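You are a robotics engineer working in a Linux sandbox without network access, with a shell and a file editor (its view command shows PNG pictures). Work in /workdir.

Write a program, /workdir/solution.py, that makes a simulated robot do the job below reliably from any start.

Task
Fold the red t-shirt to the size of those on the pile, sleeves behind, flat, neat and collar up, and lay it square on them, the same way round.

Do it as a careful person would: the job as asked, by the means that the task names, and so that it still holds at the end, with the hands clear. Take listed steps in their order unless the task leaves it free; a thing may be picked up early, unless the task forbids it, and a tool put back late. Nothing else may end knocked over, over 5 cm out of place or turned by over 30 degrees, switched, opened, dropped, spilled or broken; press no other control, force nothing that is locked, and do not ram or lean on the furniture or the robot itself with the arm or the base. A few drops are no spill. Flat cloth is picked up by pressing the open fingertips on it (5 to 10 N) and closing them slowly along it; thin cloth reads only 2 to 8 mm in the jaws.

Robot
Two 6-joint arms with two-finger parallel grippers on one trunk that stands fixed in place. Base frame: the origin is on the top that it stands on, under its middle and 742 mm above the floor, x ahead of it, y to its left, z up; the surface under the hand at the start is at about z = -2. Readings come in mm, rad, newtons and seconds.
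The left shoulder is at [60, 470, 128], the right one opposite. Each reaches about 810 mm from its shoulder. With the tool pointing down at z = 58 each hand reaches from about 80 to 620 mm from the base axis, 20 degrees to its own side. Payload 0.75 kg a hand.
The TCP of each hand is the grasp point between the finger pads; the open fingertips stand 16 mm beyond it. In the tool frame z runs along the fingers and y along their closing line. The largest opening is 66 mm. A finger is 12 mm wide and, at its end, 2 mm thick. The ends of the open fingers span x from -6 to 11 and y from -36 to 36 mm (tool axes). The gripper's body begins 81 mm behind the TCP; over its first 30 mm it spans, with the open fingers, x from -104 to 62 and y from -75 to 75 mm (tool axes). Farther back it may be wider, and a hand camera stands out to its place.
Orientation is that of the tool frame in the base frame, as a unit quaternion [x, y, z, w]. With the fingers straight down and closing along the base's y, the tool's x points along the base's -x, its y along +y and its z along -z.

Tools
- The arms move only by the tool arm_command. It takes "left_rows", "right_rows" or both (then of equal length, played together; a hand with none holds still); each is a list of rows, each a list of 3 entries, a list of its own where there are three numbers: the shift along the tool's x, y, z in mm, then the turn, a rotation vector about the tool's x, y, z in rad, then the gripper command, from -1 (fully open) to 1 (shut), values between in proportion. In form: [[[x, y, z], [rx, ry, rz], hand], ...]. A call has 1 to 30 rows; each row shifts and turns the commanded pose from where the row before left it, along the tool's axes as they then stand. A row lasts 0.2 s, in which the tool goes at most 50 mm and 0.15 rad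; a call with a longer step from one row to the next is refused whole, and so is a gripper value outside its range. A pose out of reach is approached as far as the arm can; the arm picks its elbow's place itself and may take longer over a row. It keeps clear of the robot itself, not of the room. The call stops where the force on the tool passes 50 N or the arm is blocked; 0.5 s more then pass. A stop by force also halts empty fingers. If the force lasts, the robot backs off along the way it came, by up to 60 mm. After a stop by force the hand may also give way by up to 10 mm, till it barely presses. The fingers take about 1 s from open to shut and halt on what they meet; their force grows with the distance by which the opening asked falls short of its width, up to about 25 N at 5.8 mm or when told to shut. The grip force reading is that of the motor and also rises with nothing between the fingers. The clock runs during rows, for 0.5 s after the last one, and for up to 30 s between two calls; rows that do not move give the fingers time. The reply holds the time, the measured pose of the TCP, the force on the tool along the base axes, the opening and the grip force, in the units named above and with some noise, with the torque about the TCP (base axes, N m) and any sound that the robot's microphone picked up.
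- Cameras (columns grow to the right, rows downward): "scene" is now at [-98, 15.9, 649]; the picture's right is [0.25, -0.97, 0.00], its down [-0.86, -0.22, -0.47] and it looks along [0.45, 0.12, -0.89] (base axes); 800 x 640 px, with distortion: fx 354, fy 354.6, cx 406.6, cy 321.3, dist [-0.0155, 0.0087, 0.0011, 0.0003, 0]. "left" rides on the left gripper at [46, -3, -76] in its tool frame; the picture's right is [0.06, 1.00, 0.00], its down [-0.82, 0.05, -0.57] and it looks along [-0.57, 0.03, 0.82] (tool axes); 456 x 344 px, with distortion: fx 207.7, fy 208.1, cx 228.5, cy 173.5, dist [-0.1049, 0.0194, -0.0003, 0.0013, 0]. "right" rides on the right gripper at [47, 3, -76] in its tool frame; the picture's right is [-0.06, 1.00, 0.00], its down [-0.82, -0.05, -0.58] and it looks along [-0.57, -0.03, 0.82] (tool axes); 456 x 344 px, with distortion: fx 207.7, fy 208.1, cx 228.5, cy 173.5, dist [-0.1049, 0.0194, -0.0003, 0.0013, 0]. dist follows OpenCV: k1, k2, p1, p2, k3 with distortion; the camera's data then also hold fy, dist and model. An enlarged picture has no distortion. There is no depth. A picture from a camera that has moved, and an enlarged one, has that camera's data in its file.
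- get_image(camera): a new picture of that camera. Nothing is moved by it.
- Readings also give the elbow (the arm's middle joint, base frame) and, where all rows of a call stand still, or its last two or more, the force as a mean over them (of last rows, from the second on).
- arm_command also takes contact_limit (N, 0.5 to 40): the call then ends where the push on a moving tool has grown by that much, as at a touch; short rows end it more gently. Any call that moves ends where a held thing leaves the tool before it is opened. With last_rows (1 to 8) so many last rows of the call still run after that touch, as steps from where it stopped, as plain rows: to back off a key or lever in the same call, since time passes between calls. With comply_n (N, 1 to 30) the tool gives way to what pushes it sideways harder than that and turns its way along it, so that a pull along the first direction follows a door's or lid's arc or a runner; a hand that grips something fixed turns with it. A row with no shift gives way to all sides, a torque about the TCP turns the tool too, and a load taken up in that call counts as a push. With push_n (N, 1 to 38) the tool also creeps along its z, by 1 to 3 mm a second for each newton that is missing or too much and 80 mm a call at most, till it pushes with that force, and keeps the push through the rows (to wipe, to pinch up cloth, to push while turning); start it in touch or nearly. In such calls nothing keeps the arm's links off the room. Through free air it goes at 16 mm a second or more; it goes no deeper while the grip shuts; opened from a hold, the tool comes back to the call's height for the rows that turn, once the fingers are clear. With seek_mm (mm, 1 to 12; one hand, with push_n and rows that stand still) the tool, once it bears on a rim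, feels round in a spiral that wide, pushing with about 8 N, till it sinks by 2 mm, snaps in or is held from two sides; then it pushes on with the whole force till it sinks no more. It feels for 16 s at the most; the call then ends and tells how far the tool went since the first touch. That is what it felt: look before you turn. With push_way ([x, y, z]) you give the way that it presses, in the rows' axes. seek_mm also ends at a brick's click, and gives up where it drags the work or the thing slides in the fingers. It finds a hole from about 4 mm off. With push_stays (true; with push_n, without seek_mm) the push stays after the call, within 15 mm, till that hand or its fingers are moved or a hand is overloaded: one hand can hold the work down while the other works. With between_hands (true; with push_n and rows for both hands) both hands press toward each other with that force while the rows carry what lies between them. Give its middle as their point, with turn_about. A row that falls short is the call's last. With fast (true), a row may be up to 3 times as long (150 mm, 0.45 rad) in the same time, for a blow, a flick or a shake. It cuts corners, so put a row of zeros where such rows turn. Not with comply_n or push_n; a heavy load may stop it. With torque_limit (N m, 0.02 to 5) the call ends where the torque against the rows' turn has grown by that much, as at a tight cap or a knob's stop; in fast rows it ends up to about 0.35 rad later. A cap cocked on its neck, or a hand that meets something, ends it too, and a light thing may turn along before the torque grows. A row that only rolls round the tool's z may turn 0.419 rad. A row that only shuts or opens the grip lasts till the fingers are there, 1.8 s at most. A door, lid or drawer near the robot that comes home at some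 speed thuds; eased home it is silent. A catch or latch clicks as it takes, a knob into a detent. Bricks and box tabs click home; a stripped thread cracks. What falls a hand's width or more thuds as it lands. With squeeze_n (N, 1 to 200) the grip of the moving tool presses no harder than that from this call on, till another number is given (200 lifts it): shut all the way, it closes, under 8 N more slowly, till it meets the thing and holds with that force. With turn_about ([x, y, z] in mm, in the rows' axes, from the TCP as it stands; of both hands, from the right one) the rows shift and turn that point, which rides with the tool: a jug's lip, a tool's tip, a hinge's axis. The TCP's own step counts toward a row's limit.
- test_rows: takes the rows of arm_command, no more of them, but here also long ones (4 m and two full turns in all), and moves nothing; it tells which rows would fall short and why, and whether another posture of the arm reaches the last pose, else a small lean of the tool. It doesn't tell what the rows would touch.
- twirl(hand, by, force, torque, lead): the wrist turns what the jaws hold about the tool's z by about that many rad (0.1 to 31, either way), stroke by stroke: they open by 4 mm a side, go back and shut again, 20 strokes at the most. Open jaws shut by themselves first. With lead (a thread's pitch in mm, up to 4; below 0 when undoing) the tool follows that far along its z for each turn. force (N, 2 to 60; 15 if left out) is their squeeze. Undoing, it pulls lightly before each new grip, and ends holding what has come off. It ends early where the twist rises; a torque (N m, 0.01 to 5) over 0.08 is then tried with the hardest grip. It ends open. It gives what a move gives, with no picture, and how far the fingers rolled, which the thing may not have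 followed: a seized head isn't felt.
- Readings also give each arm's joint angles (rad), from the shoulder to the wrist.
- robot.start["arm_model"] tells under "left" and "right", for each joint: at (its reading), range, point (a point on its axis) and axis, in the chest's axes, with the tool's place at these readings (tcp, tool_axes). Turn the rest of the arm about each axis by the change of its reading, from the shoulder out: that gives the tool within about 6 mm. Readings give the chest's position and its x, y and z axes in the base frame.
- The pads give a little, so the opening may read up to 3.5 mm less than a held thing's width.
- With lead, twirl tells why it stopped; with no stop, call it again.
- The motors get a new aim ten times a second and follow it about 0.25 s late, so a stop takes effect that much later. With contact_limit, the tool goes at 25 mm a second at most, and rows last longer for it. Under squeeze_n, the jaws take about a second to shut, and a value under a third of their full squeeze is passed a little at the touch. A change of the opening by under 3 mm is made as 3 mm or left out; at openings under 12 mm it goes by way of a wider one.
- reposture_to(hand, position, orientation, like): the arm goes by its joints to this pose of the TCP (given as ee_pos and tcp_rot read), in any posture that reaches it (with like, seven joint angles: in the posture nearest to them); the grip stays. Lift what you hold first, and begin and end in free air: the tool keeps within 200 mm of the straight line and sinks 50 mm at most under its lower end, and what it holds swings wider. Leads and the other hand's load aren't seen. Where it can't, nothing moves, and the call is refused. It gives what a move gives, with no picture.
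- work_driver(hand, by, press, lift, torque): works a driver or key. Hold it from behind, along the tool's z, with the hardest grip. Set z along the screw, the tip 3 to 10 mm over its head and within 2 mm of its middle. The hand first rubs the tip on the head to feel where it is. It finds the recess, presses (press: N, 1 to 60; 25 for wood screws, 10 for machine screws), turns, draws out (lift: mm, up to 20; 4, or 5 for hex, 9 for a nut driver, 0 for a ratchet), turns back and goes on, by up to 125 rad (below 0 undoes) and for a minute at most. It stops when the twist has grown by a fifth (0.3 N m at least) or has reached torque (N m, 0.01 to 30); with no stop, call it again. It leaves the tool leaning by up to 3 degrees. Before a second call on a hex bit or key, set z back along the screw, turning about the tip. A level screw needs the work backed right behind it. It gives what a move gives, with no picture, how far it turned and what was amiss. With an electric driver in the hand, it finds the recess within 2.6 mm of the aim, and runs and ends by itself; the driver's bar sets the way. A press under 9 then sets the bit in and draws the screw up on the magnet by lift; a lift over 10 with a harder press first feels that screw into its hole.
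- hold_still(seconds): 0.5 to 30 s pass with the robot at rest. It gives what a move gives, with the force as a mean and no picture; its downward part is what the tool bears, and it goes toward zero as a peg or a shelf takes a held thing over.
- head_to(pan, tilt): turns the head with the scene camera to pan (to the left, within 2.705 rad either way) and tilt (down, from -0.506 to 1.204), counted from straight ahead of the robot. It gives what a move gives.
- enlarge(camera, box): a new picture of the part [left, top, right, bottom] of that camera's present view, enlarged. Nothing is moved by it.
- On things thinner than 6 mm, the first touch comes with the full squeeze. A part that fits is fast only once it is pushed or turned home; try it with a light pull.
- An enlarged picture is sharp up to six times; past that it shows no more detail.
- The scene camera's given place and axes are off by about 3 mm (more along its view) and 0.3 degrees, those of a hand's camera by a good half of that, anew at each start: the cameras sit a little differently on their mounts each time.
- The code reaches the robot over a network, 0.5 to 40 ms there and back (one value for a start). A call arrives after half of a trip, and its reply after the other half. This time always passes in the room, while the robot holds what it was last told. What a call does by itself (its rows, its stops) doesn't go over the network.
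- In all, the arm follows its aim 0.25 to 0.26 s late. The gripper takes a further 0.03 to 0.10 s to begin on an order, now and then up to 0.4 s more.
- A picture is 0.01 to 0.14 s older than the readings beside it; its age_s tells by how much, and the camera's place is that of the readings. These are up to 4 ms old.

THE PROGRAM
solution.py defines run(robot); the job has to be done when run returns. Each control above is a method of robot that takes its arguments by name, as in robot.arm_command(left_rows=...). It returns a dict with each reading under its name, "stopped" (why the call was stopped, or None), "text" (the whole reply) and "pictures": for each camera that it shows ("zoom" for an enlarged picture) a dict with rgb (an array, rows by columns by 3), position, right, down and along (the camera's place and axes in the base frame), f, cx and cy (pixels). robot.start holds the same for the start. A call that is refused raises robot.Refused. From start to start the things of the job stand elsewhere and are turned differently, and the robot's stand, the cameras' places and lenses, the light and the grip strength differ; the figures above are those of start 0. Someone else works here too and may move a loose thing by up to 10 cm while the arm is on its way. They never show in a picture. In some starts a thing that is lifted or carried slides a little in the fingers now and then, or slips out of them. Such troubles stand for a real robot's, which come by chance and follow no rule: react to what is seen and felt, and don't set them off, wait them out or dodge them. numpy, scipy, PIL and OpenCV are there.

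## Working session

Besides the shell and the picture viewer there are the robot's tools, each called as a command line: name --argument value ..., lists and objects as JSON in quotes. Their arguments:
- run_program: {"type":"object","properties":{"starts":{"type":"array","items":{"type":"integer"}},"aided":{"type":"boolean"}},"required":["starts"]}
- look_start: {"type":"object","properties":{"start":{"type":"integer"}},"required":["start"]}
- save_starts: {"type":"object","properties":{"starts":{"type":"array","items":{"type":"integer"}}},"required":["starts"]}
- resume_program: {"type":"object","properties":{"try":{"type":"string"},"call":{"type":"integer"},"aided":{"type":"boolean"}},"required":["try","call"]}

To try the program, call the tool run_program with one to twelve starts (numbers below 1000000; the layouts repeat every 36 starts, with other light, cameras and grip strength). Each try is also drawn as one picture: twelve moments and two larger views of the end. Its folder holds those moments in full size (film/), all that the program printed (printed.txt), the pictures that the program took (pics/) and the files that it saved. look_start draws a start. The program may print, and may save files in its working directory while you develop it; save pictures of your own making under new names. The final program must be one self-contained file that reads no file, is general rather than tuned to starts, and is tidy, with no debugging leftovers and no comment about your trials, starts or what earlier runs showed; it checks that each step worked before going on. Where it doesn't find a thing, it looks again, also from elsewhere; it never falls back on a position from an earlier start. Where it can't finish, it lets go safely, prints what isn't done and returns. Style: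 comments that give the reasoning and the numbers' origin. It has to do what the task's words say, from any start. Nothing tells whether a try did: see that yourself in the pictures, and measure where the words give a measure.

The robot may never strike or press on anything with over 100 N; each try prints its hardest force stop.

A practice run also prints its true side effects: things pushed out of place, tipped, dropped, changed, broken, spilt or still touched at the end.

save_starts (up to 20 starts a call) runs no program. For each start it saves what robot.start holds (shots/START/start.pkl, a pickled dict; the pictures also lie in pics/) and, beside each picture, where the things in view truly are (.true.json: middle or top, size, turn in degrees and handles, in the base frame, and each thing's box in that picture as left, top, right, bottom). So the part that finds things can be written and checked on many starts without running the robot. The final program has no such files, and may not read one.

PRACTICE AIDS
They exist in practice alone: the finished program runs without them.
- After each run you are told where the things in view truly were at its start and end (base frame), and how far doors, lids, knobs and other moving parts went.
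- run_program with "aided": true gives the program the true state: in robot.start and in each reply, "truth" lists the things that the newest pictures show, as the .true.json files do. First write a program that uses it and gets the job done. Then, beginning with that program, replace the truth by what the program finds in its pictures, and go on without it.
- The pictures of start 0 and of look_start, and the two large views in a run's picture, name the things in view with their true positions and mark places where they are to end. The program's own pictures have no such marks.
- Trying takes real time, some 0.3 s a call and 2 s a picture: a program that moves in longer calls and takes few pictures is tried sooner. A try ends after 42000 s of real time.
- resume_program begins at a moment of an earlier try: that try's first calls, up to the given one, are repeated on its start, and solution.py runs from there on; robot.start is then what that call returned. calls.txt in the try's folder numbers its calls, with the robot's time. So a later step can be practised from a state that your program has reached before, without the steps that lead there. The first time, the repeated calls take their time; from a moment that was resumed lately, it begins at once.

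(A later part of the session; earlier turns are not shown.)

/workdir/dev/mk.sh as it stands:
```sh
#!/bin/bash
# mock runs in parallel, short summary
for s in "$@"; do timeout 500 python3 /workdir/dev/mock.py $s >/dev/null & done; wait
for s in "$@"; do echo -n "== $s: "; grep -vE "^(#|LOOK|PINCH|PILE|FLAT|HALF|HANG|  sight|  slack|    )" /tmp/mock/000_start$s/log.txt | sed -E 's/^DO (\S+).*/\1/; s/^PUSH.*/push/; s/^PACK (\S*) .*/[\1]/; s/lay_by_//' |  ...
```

```bash
cd /workdir && sed -n 275,420p src/d_job.py
```

```text
                error = place + shifts[hand] - now.place
                own = error / grips[hand].outward
                if abs(own.real) > 4 or abs(own.imag) > 6:
                    lifted = aim._replace(z=now.z + 20 + outline.height)
                    ways[hand] = [lifted, lifted.moved(error), aim.moved(error)]
            if not ways:
                return
            arms.move(ways, step=[46, 10, 14])
            wanted = {hand: wanted[hand] for hand in ways}

    def release(self, hands, wipe=None, opening=26):
        """Open, stroke the pinched edge flat in the direction `wipe`, and draw back."""
        ways = {}
        for hand in hands:
            opened = self.arms.aim[hand].moved(opening=opening)
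            wiped = opened.moved(wipe[hand] if wipe else 0)
            ways[hand] = [opened, wiped, withdrawn(hand, wiped, 80)]
        self.arms.move(ways, step=[20, 14, 40])

    def let_go(self):
        """After a mishap: lay what is still held on the table, trailing it so that it stays spread; clear the hands."""
        arms = self.arms
        holding = [hand for hand in HANDS if arms.holds(hand) and arms.read(hand).z > TABLE_Z + 25]
        others = [hand for hand in HANDS if hand not in holding]
        if others:
            self.release(others, opening=36)
            self.park(others)
        if holding:
            held = {hand: arms.aim[hand] for hand in holding}
            middle = np.mean([pose.place for pose in held.values()])
            end = choose_landing(self.obstacles, 300)
            stations = ((middle, 250), (end.at(-250), HANG_Z), (end.at(-290), 340), (end.at(-20), TABLE_Z + 30))
            arms.move({hand: [easy_pose(hand, pose.place - middle + place, z, pose.facing) for place, z in stations]
                       for hand, pose in held.items()})
            self.release(holding, opening=36)
            self.park(holding)

    def recover(self):
        """Let go with care; if that fails too, just open the hands and raise them."""
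        for steps in ([self.let_go], [lambda: self.release(HANDS, opening=50), self.park], [self.park]):
            try:
                for step in steps:
                    step()
                return
            except Failed as trouble:
                print(f"While letting go: {trouble}.")

    # ---- spreading the shirt out

    def spread(self):
        """Lift the shirt and lay it down till it lies flat and face up, hem toward the robot.

        Hanging it by the cuffs brings out the hem, and hanging it by the hem the rest, so these take turns.
        """
        by_hem = False
        for count in range(MOST_LAYS):
            outline, picture = self.see_shirt()
            chest = find_chest(outline, picture)
            if find_flat(outline, chest, 10 + count):
                return
            self.survey()
            corners = find_hem_corners(outline, chest)
            grips = corners and share_out([corner_grip(corner, 7) for corner in corners])
            in_vain = grips and by_hem and self.just_tried(corners)
            face_down = not chest and outline.area > 0.85 * FLAT_AREA
            by_hem = grips and plan_pinch(grips) and (face_down or not in_vain)
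            try:
                if not by_hem:
                    self.lay_by_corners(picture.shirt(7) or outline, chest)
                elif in_vain:
                    self.turn_over(grips, outline)
                else:
                    self.lay_by_hem(grips, outline)
            except Failed as trouble:
                print(f"Trying again: {trouble}.")
                self.let_go()
        raise Failed("the shirt would not lie flat")

    def just_tried(self, corners):
        return self.tried and all(np.abs(np.array(self.tried) - corner[0]).min() < 70 for corner in corners)

    def lay_by_corners(self, outline, chest):
        """Hanging from both cuffs, the shirt falls open. They lie to either side of the chest; where
        that doesn't show, two corners far apart are mostly cuffs or hem corners, and bring out the others."""
        def worth(pair):
            (a, _, bend_a), (b, _, bend_b) = pair
            if self.just_tried(pair):
                return 0
            if chest:
                return abs(chest.own(a).imag - chest.own(b).imag) + 0.4 * sum(min(chest.own(c).real, 0) for c in (a, b))
            return abs(a - b) + 40 * (min(bend_a, 1.6) + min(bend_b, 1.6))

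        def free(grips):
            outer_fingers = np.array([grip.place + 20 * grip.outward for grip in grips.values()])
            return not crowding(self.obstacles, outer_fingers, 12) and plan_pinch(grips)

        choices = [share_out([corner_grip(corner) for corner in pair])
                   for pair in sorted(combinations(outline.corners(), 2), key=worth, reverse=True)]
        astray = MID_TABLE - outline.points.mean()
        if not any(map(free, choices[:1])) and abs(astray) > 100:
            leading = sorted(outline.corners(), key=lambda corner: -dot(corner[0], unit(astray)) - 30 * corner[2])
            for corner, hand in product(leading, HANDS):
                if free({hand: corner_grip(corner)}):
                    return self.drag(hand, corner_grip(corner), outline, 110 * unit(astray))
        grips = next(filter(free, choices), None)
        if grips is None:
            raise Failed("no two corners of the shirt are in reach")
        self.pinch(grips, outline)
        hanger = self.hang(choose_landing(self.obstacles, 400), 470)
        hanger.lay(choose_landing(self.obstacles, hanger.span))
        self.tried = hanger.places()
        self.release(HANDS, opening=36)
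        self.park()

    def drag(self, hand, grip, outline, by):
        """Draw the shirt over the table by one corner."""
        self.pinch({hand: grip}, outline)
        now = self.arms.aim[hand]
        self.arms.move({hand: [carrying(hand, now.place + shift, TABLE_Z + 30, now.facing) for shift in (0, by)]}, step=30)
        self.release([hand], opening=40)
        self.park([hand])

    def lay_by_hem(self, grips, outline):
        """Hanging from its hem corners the shirt is a plain sheet, and is laid down as one."""
        self.pinch(grips, outline)
        bed = choose_bed(self.taken)
        hanger = self.hang(bed, 2 * HEM.imag - 10)
        hanger.go([(bed.along(ahead), z) for ahead, z in ((435, HANG_Z), (430, 425), (210, 195), (10, TABLE_Z + 10))])
        self.tried = hanger.places()
        self.release(HANDS, wipe={hand: bed.ahead * (-8 + 8j * SIDE[hand]) for hand in HANDS}, opening=32)
        self.park()

    def turn_over(self, grips, outline):
        """The shirt lies face down. Turn it by over a quarter, so that each hand can take the other hem corner."""
        self.pinch(grips, outline)
        hanger, end = Hanger(self.arms, EASY_ROLL), Frame(MID_TABLE - 20 - 80j, turn(1.8))
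        hanger.lift(Frame(end.at(100), turn(0.6)))
        hanger.go([(Frame(end.at(100), turn(1.2)), 380), (end.along(80), 100), (end, TABLE_Z + 12)])
        left, right = hanger.places()
        self.release(HANDS, opening=32)
        self.park()
        outline = self.see_shirt()[0]
        self.lay_by_hem({hand: corner_grip(min(outline.corners(), key=lambda corner: abs(corner[0] - place)))
                         for hand, place in zip(HANDS, (right, left))}, outline)

    def hang(self, end, widest):
```

```bash
cd /workdir && cat src/b_see.py src/c_arms.py
```

```text
# ------------------------------------------------------------------ recognising things

def find_square_end(outline, chest, depth):
    """The frame, in its middle and pointing inward, of a straight edge as wide as the shirt's body, from which
    both sides run on squarely for `depth`, and which lies below the chest if that shows. None if there is none."""
    corner = 1j * HEM.imag
    shape = resample([corner + depth, corner, -corner, -corner + depth], 6)
    best, best_miss = None, 9
    for (a, _, _), (b, _, _) in combinations(outline.corners(), 2):
        if 220 < abs(a - b) < 350:
            axis = 1j * unit(a - b)
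            axis *= 1 if dot(axis, outline.points.mean() - a) > 0 else -1
            end = outline.fit(shape, Frame((a + b) / 2, axis), spread=(30, 0.2, 0.01))
            miss = np.sqrt(np.mean(outline.distance(end.at(shape)) ** 2))
            below_chest = not chest or abs(end.own(chest.origin) - (HEM.real - CHEST)) < 70
            if miss < best_miss and 0.92 < abs(end.axis) < 1.08 and below_chest:
                best, best_miss = end, miss
    return best


def free_length(outline, hem):
    """How far up from the hem both sides are clear of the sleeves."""
    own = hem.own(outline.points)
    return own.real[(np.abs(own.imag) > HEM.imag + 22) & (own.real > 60)].min(initial=260)


def find_chest(outline, picture):
    """The frame of the print on the chest, pointing to the collar, or None if it doesn't show.

    It is a lemon with a leaf at its upper right. If the leaf is hidden: most of the shirt lies below the print.
    """
    places = outline.filled(3)
    lemon = places[picture.sample(picture.yellow, places, 8)]
    if 9 * len(lemon) < 1000:
        return None
    around = lemon.mean() + grid(-70 - 70j, 70 + 70j, 2).ravel()
    leaf = around[picture.sample(picture.green, around, 8) & outline.covers(around)]
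    if 4 * len(leaf) < 100:
        return Frame(lemon.mean(), unit(lemon.mean() - places.mean()))
    return Frame(lemon.mean(), unit(leaf.mean() - lemon.mean()) * turn(0.41))


def find_hem_corners(outline, chest):
    """(place, outward direction) of both corners of the hem, if it lies open:
    those of a square end, or the ends of a straight edge below the chest."""
    sides = np.array([1j, -1j])
    hem = find_square_end(outline, chest, 130)
    if hem:
        return [(outline.points[np.abs(outline.points - hem.at(side * HEM.imag + 30 * (side - 1))).argmin()],
                 hem.ahead * unit(side - 1)) for side in sides]
    corners = [(place, outward) for place, outward, bend in outline.corners() if bend > 0.9]
    if not (chest and corners):
        return None
    expected = chest.at(CHEST - HEM.real + sides * HEM.imag)
    found = [min(corners, key=lambda corner: abs(corner[0] - place)) for place in expected]
    places = np.array([place for place, _ in found])
    straight = 275 < abs(places[0] - places[1]) < 340 and outline.distance(resample(places, 10)).max() < 30
    return found if straight and np.abs(places - expected).max() < 90 else None


def find_flat(outline, chest, leeway):
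    """If the shirt lies flat, face up and collar away from the robot: the frame of the line on which to lift it
    for halving. A print more than `leeway` off its place means that the front has slid over the back."""
    hem = chest and find_square_end(outline, chest, 190)
    if hem is None or hem.ahead.real < 0.7 or hem.own(outline.points).real.max() < HEM.real - 2 * leeway:
        return None
    astray = hem.own(chest.origin) - (HEM.real - CHEST)
    waist = WAIST + astray.real / 2
    if abs(astray) > leeway or free_length(outline, hem) < waist + 10:
        return None
    return Frame(hem.at(waist), hem.ahead)


def find_collar(picture, expected, height, reach=36):
    """The frame between the collar's tips, within `reach` of `expected`, and how clearly it shows:
    by what part the shadow under the front of the neckline is darker than the cloth to both sides."""
    across = np.linspace(-0.92, 0.92, 31)
    neckline = resample(52 * (np.abs(across) ** 2.3 - 1 + 1j * across), 3)
    normals = 1j * unit(np.gradient(neckline))
    shifts = grid(-reach * (1 + 1j), reach * (1 + 1j), 2).ravel()
    inside, shadow, band = (picture.sample(picture.light, expected.at(shifts[:, None] + neckline + off * normals), height)
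                            for off in (7, 0, -6))
    clarity = np.clip(1 - 2 * shadow / (inside + band + 1e-6), -0.2, 0.2).mean(axis=1) * (shadow.min(axis=1) > 0)
    return expected.along(shifts[clarity.argmax()]), clarity.max()


# The halved shirt: its frame lies in the middle of the fold. The rest are places in that frame: between
# the collar's tips, and where the line of the left side fold meets the shoulder's edge and the hem.
Halved = namedtuple("Halved", "frame collar shoulder hem")


def find_halved(outline, picture, laid):
    chest = find_chest(outline, picture)
    if chest is None:
        return None
    corner = 1j * HEM.imag
    fold = outline.fit(resample([corner + 25, corner, -corner, -corner + 25], 6), laid.along(-15), spread=(30, 0.2, 0.03))
    fold = Frame(fold.origin, fold.ahead)
    collar = fold.own(find_collar(picture, fold.along(fold.own(chest.origin) + CHEST), 8)[0].origin)
    shoulder = collar + complex(3 - np.interp(CREASE, HALF_SHIRT[:3].imag, HALF_SHIRT[:3].real), CREASE)
    edge = fold.own(outline.edge(fold.at(shoulder), fold.axis))
    # The shoulder slopes away, so farther out the hem shows from under it, unless it falls far short.
    own = fold.own(outline.points[dot(outline.normals, fold.axis) > 0.98]) - edge
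    showing = own[(own.imag > -10) & (own.imag < 70) & (own.real > -40)]
    hem = edge + min(np.median(showing.real), 0) if len(showing) > 6 else None
    return Halved(fold, collar, min(edge, shoulder, key=np.real), hem)


class Box(namedtuple("Box", "frame length width")):
    """A folded shirt: its frame lies in its middle and points along its length."""

    def filled(self, margin=0):
        corner = complex(self.length / 2 + margin, self.width / 2 + margin)
        return self.frame.at(grid(-corner, corner, 10)).ravel()

    def corners(self):
        return self.frame.at(np.add.outer((-self.length, self.length), (-1j * self.width, 1j * self.width)).ravel() / 2)

    def beyond(self, places):
        """How far places lie beyond the ends, and beyond the sides."""
        return np.abs(xy(self.frame.own(places))) - (self.length / 2, self.width / 2)


def fit_box(outline, about):
    """The rectangle whose sides the outline follows, lengthwise within 45 degrees of `about`."""
    # Raised to the fourth power, the directions of all four sides agree.
    sides = unit(np.roll(outline.points, 20) - outline.points) / about
    axis = about * turn(np.angle(np.sum(sides ** 4)) / 4)
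    ends = [np.percentile(dot(outline.points, way)[dot(outline.normals, way) > 0.7], 70)
            for way in axis * np.array([1, -1, 1j, -1j])]
    middle = axis * complex(ends[0] - ends[1], ends[2] - ends[3]) / 2
    return Box(Frame(middle, axis), ends[0] + ends[1], ends[2] + ends[3])


def find_pile(picture, about=None):
    """The top shirt of the pile, with its frame pointing to its collar (which lies `about` that way), or None."""
    outline = picture.outline(picture.green, PILE_HEIGHT - 10)
    if outline is None:
        return None
    box = fit_box(outline, about or 1)
    if about:
        return box
    if box.width > box.length:
        box = fit_box(outline, 1j * box.frame.axis)
    # The collar's band and shadow make one end's middle much less even than the other's.
    band = grid(box.length / 2 - 75 - 20j, box.length / 2 - 22 + 20j, 2)
    contrast = [picture.sample(picture.light, box.frame.at(end * band), PILE_HEIGHT).mean(axis=1).std()
                for end in (1, -1)]
    axis = box.frame.axis * (1 if contrast[0] > contrast[1] else -1)
    return box._replace(frame=Frame(box.frame.origin, axis))


def judge_packet(outline, picture, pile, held=()):
    """Measure the folded shirt on the pile. Returns its box, how far left of its middle the collar lies,
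    and its faults, each as a part of what is allowed."""
    box = fit_box(outline, pile.frame.axis)
    collar, clarity = find_collar(picture, box.frame.along(box.length / 2), PACKET_HEIGHT + 8)
    aside = box.frame.own(collar.origin).imag
    # What stands higher than the rest seems farther from the camera than it is.
    nearer = outline.points - 14 * unit(outline.points - complex(*picture.position[:2]))
    jutting = np.minimum(box.beyond(outline.points).max(axis=1), box.beyond(nearer).max(axis=1))
    for place in held:      # the fingers draw out a tuft, which sinks back when they let go
        jutting[np.abs(outline.points - place) < 55] -= 10
    around = box.filled(60)
    bare = box.beyond(around[picture.sample(picture.green, around, PILE_HEIGHT - 10)]).max(axis=1)
    return box, aside, {
        "its length is wrong": abs(box.length - pile.length - 10) / 25,     # being thicker, it seems 10 mm longer
        "its width is wrong": abs(box.width - pile.width - 5) / 25,
        "its edges are off the pile's": np.abs(pile.beyond(box.corners()) - (5, 2)).max() / 25,
        "it leaves the pile bare": np.sort(np.r_[bare, np.zeros(4)])[-4] / 25,
        "something sticks out": jutting.max() / 15,
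        "it is not square": (1 - outline.area / (box.length * box.width)) / (0.19 if held else 0.15),
        "its collar is not in the middle": abs(aside) / 25,
        "its collar does not show": 0.045 / max(clarity, 0.03)}


def find_tub(picture):
    """Places covered by the tub. Only under it is there blue both at table and at rim height."""
    places = grid(100 - 700j, 760 + 760j, 10)
    covered = picture.sample(picture.blue, places, 0) & picture.sample(picture.blue, places, TUB_HEIGHT)
    covered = cv2.morphologyEx(covered.astype(np.uint8), cv2.MORPH_CLOSE, np.ones((5, 5)))
    covered = cv2.morphologyEx(covered, cv2.MORPH_OPEN, np.ones((5, 5)))
    return places[cv2.dilate(covered, np.ones((5, 5))) > 0]     # the rim is wider than the foot


# ------------------------------------------------------------------ poses of the hands

def orientation(facing, lean=0j):
    """Fingers down, the tool's -x along `facing`; then the fingertips lean toward `lean`, by its length."""
    upright = np.array([[-facing.real, -facing.imag, 0], [-facing.imag, facing.real, 0], [0, 0, -1]])
    return Rotation.from_rotvec([lean.imag, -lean.real, 0]).as_matrix() @ upright


class Pose(namedtuple("Pose", "place z rot opening")):
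    """Where the fingertips are, how the tool is turned and how far it is open."""

    def moved(self, by=0, up=0, **changes):
        return self._replace(place=self.place + by, z=self.z + up, **changes)

    def point(self, in_tool):
        return xyz(self.place, self.z) + np.asarray(in_tool) @ self.rot.T

    @property
    def facing(self):
        return unit(complex(self.rot[1, 1] - self.rot[0, 0], -self.rot[1, 0] - self.rot[0, 1]))

    @property
    def lowest(self):
        """The height of the lowest corner of the fingertips, which span x from -6 to 11."""
        return self.point([(x, y * self.opening / 2, 0) for x in (-6, 11) for y in (-1, 1)])[:, 2].min()

    @property
    def lean(self):
        return np.arccos(np.clip(-self.rot[2, 2], -1, 1))


def joints(hand, pose):
    """Heading, upper arm from upright, elbow from straight, forearm's twist, wrist's bend and tool's roll."""
    x, y, z = pose.point((0, 0, -WRIST_TO_TIP)) - xyz(SHOULDER[hand], SHOULDER_Z)
    span = np.clip(np.linalg.norm((x, y, z)), 10, UPPER_ARM + FOREARM)
    elbow = np.arccos((span ** 2 - UPPER_ARM ** 2 - FOREARM ** 2) / (2 * UPPER_ARM * FOREARM))
    heading, upper = np.arctan2(y, x), np.arctan2(np.hypot(x, y), z) - np.angle(UPPER_ARM + FOREARM * turn(elbow))
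    tool = Rotation.from_euler("ZY", (heading, upper + elbow)).as_matrix().T @ pose.rot
    sideways = tool[0] + 1j * tool[1]
    twist = np.angle(sideways[2] ** 2) / 2
    sideways /= turn(twist)
    return np.array([heading, upper, elbow, twist, np.arctan2(sideways[2].real, tool[2, 2]),
                     np.arctan2(*sideways[:2].imag)])


def pose_of(hand, angles, opening):
    heading, upper, elbow = angles[:3]
    wrist = (UPPER_ARM + FOREARM * turn(elbow)) * turn(upper)      # up + i * outward
    rot = (Rotation.from_euler("ZY", (heading, upper + elbow)) * Rotation.from_euler("ZYZ", angles[3:])).as_matrix()
    x, y, z = WRIST_TO_TIP * rot[:, 2]
    return Pose(SHOULDER[hand] + wrist.imag * turn(heading) + complex(x, y), SHOULDER_Z + wrist.real + z, rot, opening)


def reachable(hand, pose):
    angles = joints(hand, pose)
    return np.all((JOINT_RANGES[:, 0] < angles) & (angles < JOINT_RANGES[:, 1]))


def clear_of_wall(pose):
    return pose.point(BODY)[:, 0].max() < FAR_LIMIT - 30


def has_room(hand, pose):
    """Whether the forearm and the gripper's body keep clear of the mast, the arm's own base and the wall."""
    body = pose.point(BODY)[:, :2] @ (1, 1j)
    forearm = SHOULDER[hand] + np.linspace(0.5, 1, 11) * (body[-1] - SHOULDER[hand])
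    return (abs(pose.place - MAST) > 120 and np.abs(np.r_[body, forearm] - MAST).min() > 85
            and np.abs(body - SHOULDER[hand]).min() > 143 and clear_of_wall(pose))


def carrying(hand, place, z, facing, opening=0, lean=0j):
    """The pose at a place. If the reach asks for that, it leans away from the shoulder, and at last falls a little short."""
    away = unit(place - SHOULDER[hand])
    for short, kept in product((0, 10, 20, 35), lean * np.array([1, 0.6, 0.3, 0])):
        for more in np.arange(0, 1.55 - abs(kept), 0.05):
            pose = Pose(place - short * away, z, orientation(facing, kept + more * away), opening)
            if reachable(hand, pose) and clear_of_wall(pose):
                return pose
    raise Failed(f"the {hand} hand does not reach far enough")


def apart(poses):
    left, right = (pose.point(BODY) for pose in poses)
    return np.linalg.norm(left[:, None] - right, axis=2).min() > 90


def carrying_both(places, heights, facings, tilt=0j):
    """Poses for the left and the right hand side by side, their bodies leaning apart as far as they must."""
    inward = unit(places[1] - places[0])
    for lean in np.arange(0, 1.3, 0.1):
        poses = [carrying(hand, place, z, facing, 0, tilt + lean * inward * SIDE[hand])
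                 for hand, place, z, facing in zip(HANDS, places, heights, facings)]
        if apart(poses):
            return poses
    raise Failed("the hands would meet")


def withdrawn(hand, pose, distance):
    """The pose drawn back along the fingers, or more steeply if there is no room behind them."""
    x, y, z = -distance * pose.rot[:, 2]
    lean = pose.lean * unit(complex(*pose.rot[:2, 2]))
    for part in (1, 0.5, 0):
        back = carrying(hand, pose.place + part * complex(x, y), pose.z + max(z, distance / 2), pose.facing,
                        pose.opening, lean)
        if has_room(hand, back):
            break
    return back


# A pinch on the cloth's edge: one finger on the cloth and one, `outward` of it, on the table, so that
# all layers come between them. `slack` is how far the closing line may be turned from `outward`.
# The hand faces to the side of `facing`, or else away from its shoulder. On thick cloth the inner finger
# would hold the outer one off the table, and the lowest layers would pass under it: so the hand is tilted
# by `dip`, outer finger down, and scoops.
Grip = namedtuple("Grip", "place outward opening slack facing dip", defaults=[None, 0])


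def pinching(hand, grip):
    """(cost, pose) for each way to make a pinch. For reach, the hand leans about the closing line."""
    away = grip.facing or grip.place - SHOULDER[hand]
    ways = []
    for twist, lean in product(np.linspace(-1, 1, 7) * grip.slack, np.arange(0, 1.01, 0.05)):
        facing = 1j * grip.outward * turn(twist)
        facing *= 1 if dot(facing, away) > 0 else -1
        # The fingers' ends span x from -6 to 11; leaning, they bear on the corner at 11.
        bearing = 2.5 + 6 * min(1, lean / 0.3)
        rot = orientation(facing, lean * facing)
        rot = rot @ Rotation.from_rotvec([grip.dip * np.sign(dot(1j * facing, grip.outward)), 0, 0]).as_matrix()
        pose = Pose(grip.place + bearing * facing, TABLE_Z, rot, grip.opening)
        if has_room(hand, pose) and reachable(hand, pose) and reachable(hand, pose.moved(up=45)):
            ways.append((lean + 0.7 * abs(twist), pose))
    return ways


def plan_pinch(grips):
    """The most upright poses for one or two pinches that keep the hands apart, or None."""
    ways = product(*(pinching(hand, grip) for hand, grip in grips.items()))
    for way in sorted(ways, key=lambda way: sum(cost ** 2 for cost, _ in way)):
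        poses = [pose for _, pose in way]
        if len(poses) == 1 or apart(poses):
            return dict(zip(grips, poses))
    return None


# ------------------------------------------------------------------ moving

class Arms:
    """Turns way points into rows. Rows count from the commanded pose, so that is kept here as `aim`."""

    def __init__(self, robot):
        self.robot = robot
        self.readings = robot.hold_still(seconds=0.5)
        self.aim = {hand: self.read(hand) for hand in HANDS}

    def read(self, hand):
        rot = Rotation.from_quat(self.readings[hand + "_tcp_rot"]).as_matrix()
        x, y, z = np.array(self.readings[hand + "_ee_pos"]) + TCP_TO_TIP * rot[:, 2]
        return Pose(complex(x, y), z, rot, min(self.readings[hand + "_opening"], FULL_OPENING))

    def holds(self, hand):
        """Empty jaws read 0; one ply of the shirt reads about 1 mm."""
        return self.aim[hand].opening == 0 and self.read(hand).opening > 0.6

    def move(self, ways, step=46, **options):
        """Go through each hand's list of poses, both hands in step. Returns the hand that touched, if any."""
        tracks = {hand: [self.aim[hand]] for hand in ways}
        legs = list(zip(*ways.values()))
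        for goals, stride in zip(legs, np.broadcast_to(step, len(legs))):
            starts = [track[-1] for track in tracks.values()]
            turns = [Rotation.from_matrix(a.rot.T @ b.rot).as_rotvec() for a, b in zip(starts, goals)]
            longest = max(np.hypot(abs(b.place - a.place), b.z - a.z) for a, b in zip(starts, goals))
            count = int(np.ceil(max(1, longest / stride, np.linalg.norm(turns, axis=1).max() / 0.147)))
            for track, a, b, spin in zip(tracks.values(), starts, goals, turns):
                track += [Pose(a.place + part * (b.place - a.place), a.z + part * (b.z - a.z),
                               a.rot @ Rotation.from_rotvec(part * spin).as_matrix(), b.opening)
                          for part in np.arange(1, count + 1) / count]
        for first in range(0, len(next(iter(tracks.values()))) - 1, 30):
            touched = self.play({hand: track[first:first + 31] for hand, track in tracks.items()}, options)
            if touched:
                return touched
        return None

    def play(self, tracks, options):
        rows = {hand + "_rows": [self.row(a, b) for a, b in zip(track, track[1:])] for hand, track in tracks.items()}
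        try:
            self.readings = self.robot.arm_command(**rows, **options)
        except self.robot.Refused as refusal:
            raise Failed(f"a move was refused: {refusal}") from None
        stopped = self.readings["stopped"] or ""
        touch = re.search(r"\((\w+) hand\).*as much as was asked", stopped)
        short = re.search(r"\w+ hand out of reach.*(would meet|short by \d\d)", self.readings["text"])
        for hand, track in tracks.items():
            self.aim[hand] = track[-1]
            if stopped or short:
                self.settle(hand)
        if short or stopped and not touch:
            raise Failed(stopped or short[0])
        return touch[1] if touch else None

    def settle(self, hand):
        """Count on from where the hand has really got to."""
        self.aim[hand] = self.read(hand)._replace(opening=self.aim[hand].opening)

    @staticmethod
    def row(a, b):
        tcp = (0, 0, -TCP_TO_TIP)
        return [(a.rot.T @ (b.point(tcp) - a.point(tcp))).tolist(),
                Rotation.from_matrix(a.rot.T @ b.rot).as_rotvec().tolist(),
                float(np.clip(1 - 2 * b.opening / FULL_OPENING, -1, 1))]

    def swing(self, hand, goal):
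        """Way points on which all joints turn evenly, so that none meets its end; raised where they would dip."""
        start, parts, way = self.aim[hand], np.linspace(0, 1, 5)[1:-1], []
        for part in parts:
            angles = (1 - part) * joints(hand, start) + part * joints(hand, goal)
            pose, lowest = pose_of(hand, angles, goal.opening), start.z + part * (goal.z - start.z)
            while (pose.z < lowest or not clear_of_wall(pose)) and angles[1] > JOINT_RANGES[1, 0]:
                angles[1] -= 0.02
                pose = pose_of(hand, angles, goal.opening)
            way.append(pose)
        return way + [goal]

    def approach(self, poses, distance=75):
        """Bring the empty hands to poses over the table, from `distance` behind them."""
        self.move({hand: self.swing(hand, withdrawn(hand, goal, distance)) + [goal] for hand, goal in poses.items()})

    def touch_down(self, hands, surface=TABLE_Z):
        """Lower the hands till they touch. Joint friction also sets off the stop, so high ones don't count."""
        hands = list(hands)
        for _ in range(10):
            touched = self.move({hand: [self.aim[hand]._replace(z=surface - 20)] for hand in hands},
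                                step=5, contact_limit=5)
            if touched and self.read(touched).lowest < surface + 14:
                hands.remove(touched)
            if not hands:
                return
            if not touched:
                break
        raise Failed("the fingers did not find the table")

    def pressed(self, hand):
        """The aim that makes a touching hand press with 5 to 10 N.

        The soft arm gives with the square of its reach, and a little outward too.
        """
        out = self.aim[hand].place - SHOULDER[hand]
        depth = 2.5 + 1.1 * (abs(out) / 200) ** 2
        return self.aim[hand].moved(-0.4 * depth * unit(out))._replace(z=self.read(hand).z - depth)

    def shut(self, shifts):
        """Shut the fingers while the hands shift, and wait till they are there: the cloth reads 8 mm at most."""
        self.move({hand: [self.aim[hand].moved(shift, opening=0)] * 2 for hand, shift in shifts.items()},
                  step=2, squeeze_n=24)
        for _ in range(3):
            if max(self.read(hand).opening for hand in shifts) > 8:
                self.readings = self.robot.hold_still(seconds=0.5)
```

```bash
cd /workdir && cat src/z_dev.py; cat mk.sh dev/sum.sh dev/last.sh
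```

```text
# ================= DEV ONLY =================
import os, sys, time, pickle, traceback
from PIL import Image
START = int(os.getcwd().split('start')[-1]) if 'start' in os.getcwd() else -1
T0 = time.time(); D = {'n': 0, 'truth': [], 'raw': None, 'view': None, 'h': 0}
def c2(z): return f"({z.real:.0f},{z.imag:.0f})"
class Spy:
    def __init__(s, rb): s.rb = rb; s.start = rb.start; s.Refused = rb.Refused; s.calls = 0
    def __getattr__(s, name):
        f = getattr(s.rb, name)
        def g(**kw):
            r = f(**kw); s.calls += 1
            if r.get('pictures'):
                D['raw'] = list(r['pictures'].values())[0]
                if kw.get('camera') == 'scene': D['truth'] = r.get('truth') or []
            if name == 'arm_command':
                st = [x.name for x in traceback.extract_stack()[:-1] if x.name not in ('move', 'play', 'g', 'w')][-2:]
                hs = [h for h in HANDS if h + '_rows' in kw]
                ex = [l.replace('approached as far as the arm can', '')[:170] for l in r['text'].split('\n') if 'reach' in l or 'sound' in l or 'short' in l]
                sp = (r['stopped'] or '').replace('the force on the tool changed by as much as was asked', 'touch').split(';')[0]
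                print(f"#{s.calls} [{time.time()-T0:.0f} {r['time']:.1f}] {'/'.join(st)} n{len(kw[hs[0]+'_rows'])}", *[f"| {h[0]} {np.round(np.array(r[h+'_ee_pos'])+16*Rotation.from_quat(r[h+'_tcp_rot']).as_matrix()[:,2]).astype(int)} F{np.round(r[h+'_contact_force']).astype(int)} o{r[h+'_opening']}" for h in hs], sp, ex or '')
            return r
        return g
def topv(raw, x0, x1, y0, y1, z, s=1.):
    p = Picture(raw); X, Y = np.meshgrid(np.arange(x1, x0, -s), np.arange(y1, y0, -s), indexing='ij')
    P = (np.stack([X, Y, np.full(X.shape, z)], -1) - p.position) @ p.axes.T; x, y = P[..., 0] / P[..., 2], P[..., 1] / P[..., 2]
    r2 = x * x + y * y; k = 1 + p.distortion[0] * r2 + p.distortion[1] * r2 * r2
    return cv2.remap(raw['rgb'], (p.lens[0, 0] * x * k + p.lens[0, 2]).astype(np.float32), (p.lens[1, 1] * y * k + p.lens[1, 2]).astype(np.float32), cv2.INTER_LINEAR)
def wrap(cls, name):
    def deco(fn):
        old = getattr(cls, name)
        def w(*a, **k): return fn(old, *a, **k)
        setattr(cls, name, w); return fn
    return deco
def red_truth(): return next((t for t in D['truth'] if t['name'] == 'red t-shirt'), None)
@wrap(Job, 'see_shirt')
def _(old, s, height=3):
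    o, p = old(s, height); D['n'] += 1; t = red_truth(); n = f"t{D['n']:02d}"
    pickle.dump((D['raw'], t, D['truth']), open(n + '.pkl', 'wb'))
    lo = complex(o.points.real.min(), o.points.imag.min()); hi = complex(o.points.real.max(), o.points.imag.max()); m = (lo + hi) / 2
    R = 300 if max((hi - lo).real, (hi - lo).imag) > 310 else 175; sc = R / 250
    x1, y1 = m.real + R, m.imag + R; tv = topv(D['raw'], x1 - 2 * R + .01, x1, y1 - 2 * R + .01, y1, TABLE_Z + height, sc).copy()
    P = lambda z: (int((y1 - z.imag) / sc), int((x1 - z.real) / sc))
    for x in range(0, 700, 100): cv2.putText(tv, f'-{x}', (0, P(x + 0j)[1] + 4), 0, .4, (0, 160, 255))
    for y in range(-700, 700, 100): cv2.putText(tv, f'|{y}', (P(y * 1j)[0] - 2, 495), 0, .4, (0, 160, 255))
    if t and 'own_corners' in t:
        for i, c in enumerate(t['own_corners'] + [t['neck']]): q = P(complex(*c[:2])); cv2.circle(tv, q, 3, (0, 0, 255), -1); cv2.putText(tv, str(i), q, 0, .5, (0, 0, 255))
    D['view'] = (n, tv, P); Image.fromarray(tv).save(n + '.png')
    print('LOOK', n, f'call {s.robot.calls} area {o.area/1000:.0f}', t and {k: (np.array(v).astype(int).tolist() if k != 'lies_open' else v) for k, v in t.items() if k not in ('name', 'box', 'corners')})
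    return o, p
@wrap(Job, 'pinch')
def _(old, s, grips, outline, *a, **k):
    n, tv, P = D['view']; poses = plan_pinch(grips)
    for h, g in grips.items():
        cv2.line(tv, P(g.place - g.outward * g.opening / 2), P(g.place + g.outward * g.opening / 2), (0, 255, 0) if h == 'left' else (0, 255, 255), 2)
        print('PINCH', h, c2(g.place), f'out {np.degrees(np.angle(g.outward)):.0f}', poses and f'facing {np.degrees(np.angle(poses[h].facing)):.0f} lean {poses[h].lean:.2f}')
    Image.fromarray(tv).save(n + '.png')
    return old(s, grips, outline, *a, **k)
@wrap(Job, 'sight')
def _(old, s, hand, grip, outline, floor):
    r = old(s, hand, grip, outline, floor); D['h'] += 1; now = s.arms.read(hand)
    print('  sight', hand, f"h{D['h']:02d}", r is not None and c2(r), f'floor {floor:.0f}')
    x1, y1 = grip.place.real + 75, grip.place.imag + 75; tv = topv(D['raw'], x1 - 149.9, x1, y1 - 149.9, y1, floor + outline.height, .6).copy()
    P = lambda z: (int((y1 - z.imag) / .6), int((x1 - z.real) / .6))
    for q in outline.points + (r or 0): cv2.circle(tv, P(q), 1, (0, 0, 255) if r is not None else (255, 0, 255), -1)
    cv2.circle(tv, P(grip.place + (r or 0)), 3, (0, 255, 0), -1); cv2.circle(tv, P(now.place), 3, (255, 255, 0), -1)
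    Image.fromarray(tv).save(f"h{D['h']:02d}.png"); return r
@wrap(Job, 'slack')
def _(old, s):
    r = old(s); print(f"  slack {r:.0f} span {abs(s.arms.read('left').place-s.arms.read('right').place):.0f}"); return r
def own_truth(f):
    t = red_truth(); return t and [c2(f.own(complex(*q[:2]))) + f'{q[2]:.0f}' for q in t['own_corners'] + [t['neck']]]
_ff = find_flat
def find_flat(o, chest, leeway):
    r = _ff(o, chest, leeway); hem = find_square_end(o, chest, 190)
    if hem: print('FLAT', bool(r), f'{abs(hem.axis):.2f} len {hem.own(o.points).real.max():.0f} free {free_length(o, hem):.0f}', chest and c2(hem.own(chest.origin)), own_truth(r or hem))
    return r
_jp = judge_packet
def judge_packet(o, p, pile, held=()):
    b, aside, faults = r = _jp(o, p, pile, held); t = red_truth(); g = next((q for q in D['truth'] if 'green' in q['name']), None); D['ptop'] = ptop = D.get('ptop') or 32
    print('PACK', D.get('tag', ''), D['view'][0], c2(pile.frame.own(b.frame.origin)), f'{np.degrees(np.angle(b.frame.axis / pile.frame.axis)):.0f} {b.length:.0f}x{b.width:.0f} col {aside:.0f}',
          ' '.join(f'{k}{v*100:.0f}' for k, v in zip('LWEBJSCV', faults.values())), t and f"| mean {t['centre'][2]-ptop:.0f} top {t['top_z']-ptop:.0f} " + ' '.join(own_truth(pile.frame)), g and 'green ' + c2(pile.frame.own(complex(*g['centre'][:2]))))
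    G = pile.frame.at(grid(-150 - 130j, 149 + 129j, 1))[::-1, ::-1]; px = p.pixels(xyz(G, TABLE_Z + PACKET_HEIGHT)).astype(np.float32); im = cv2.remap(D['raw']['rgb'], px[..., 0], px[..., 1], 1).copy()
    P = lambda q: (int(130 - pile.frame.own(q).imag), int(150 - pile.frame.own(q).real))
    for B, c in ((pile, (0, 160, 0)), (b, (0, 0, 255))): cv2.polylines(im, [np.array([P(q) for q in B.corners()[[0, 1, 3, 2]]])], True, c, 1)
    cv2.putText(im, D.get('tag', '') + f' {max(faults.values()):.2f}', (2, 295), 0, .5, (0, 0, 255)); Image.fromarray(im).save('p' + D['view'][0][1:] + '.png')
    pickle.dump(tuple(pile.frame) + tuple(pile[1:]), open('p' + D['view'][0][1:] + '.pkl', 'wb'))
    return r
@wrap(Job, 'inspect')
def _(old, s, k):
    D['tag'] = 'free'
    try: return old(s, k)
    finally: D['tag'] = ''
@wrap(Job, 'shove')
def _(old, s, p):
    print(f'PUSH {c2(p[0].place)}->{c2(p[-2].place)} f{np.degrees(np.angle(p[0].facing)):4.0f}>{np.degrees(np.angle(p[-1].facing)):4.0f} l{p[0].lean:.2f}'); return old(s, p)
for _n in ('lay_by_corners', 'lay_by_hem', 'turn_over', 'pat', 'drag', 'halve', 'take_off', 'return_pile'):
    @wrap(Job, _n)
    def _(old, s, *a, _n=_n):
        print('DO', _n, f'call {s.robot.calls} [{time.time()-T0:.0f}]')
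        if time.time() - T0 > D.get('limit', 1e9) and _n != 'return_pile': raise TimeoutError
        return old(s, *a)
_fh = find_halved
def find_halved(o, p, laid):
    r = _fh(o, p, laid)
    if r: print('HALF', c2(laid.own(r.frame.origin)), f'{np.degrees(np.angle(r.frame.axis / laid.axis)):.0f}', c2(r.frame.own(find_chest(o, p).origin)), own_truth(r.frame), 'collar', c2(r.collar), 'hem-sh', r.hem and round((r.hem - r.shoulder).real))
    return r
@wrap(Job, 'see_pile')
def _(old, s, *a):
    b = old(s, *a); g = next((q for q in D['truth'] if 'green' in q['name']), None)
    if g and not s.top: D['ptop'] = g['top_z']
    print('PILE', c2(b.frame.origin), f'{np.degrees(np.angle(b.frame.axis)):.0f} {b.length:.0f}x{b.width:.0f}', *[t['name'][7] + c2(complex(*t['centre'][:2])) for t in D['truth'] if 'folded' in t['name']]); return b
_run = run
def run(robot):
    sys.stdout = open('log.txt', 'w', buffering=1)
    try: (globals().get('experiment') or _run)(Spy(robot))
    except Exception: traceback.print_exc(file=sys.stdout)
#!/bin/bash
# mk.sh [exp file] : dev build ; mk.sh final : clean build
cd /workdir
if [ "$1" = final ]; then cat src/[a-y]_*.py > solution.py; else cat src/[a-y]_*.py src/z_dev.py $1 > solution.py; fi
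python3 -m py_compile solution.py && wc -l solution.py
#!/bin/bash
for d in $(ls -d /workdir/runs/$1_start* | sort -V); do echo -n "== ${d##*start}: "; grep -vE "^(#|LOOK|PINCH|PILE|FLAT|HANG|  sight|  slack|    |  File|Traceback|$)" $d/log.txt | sed -E 's/^DO (\S+).*/\1/; s/^PUSH.*/push/; s/^PACK (\S*) .*/[\1]/; s/lay_by_//; s/^HALF.*hem-sh (.*)/H\1/; s/the shirt would not lie neatly: //; s/Attempt (.) failed:/A\1!/' | cut -c1-${2:-110} | tr '\n' ' '; echo; done
#!/bin/bash
# last.sh RUN N cols width : the last N top views of every start
F=""; for d in $(ls -d /workdir/runs/$1_start* | sort -V); do F="$F $(ls $d/t??.png | tail -$2)"; done; python3 /workdir/dev/mont.py $3 $4 $F
```

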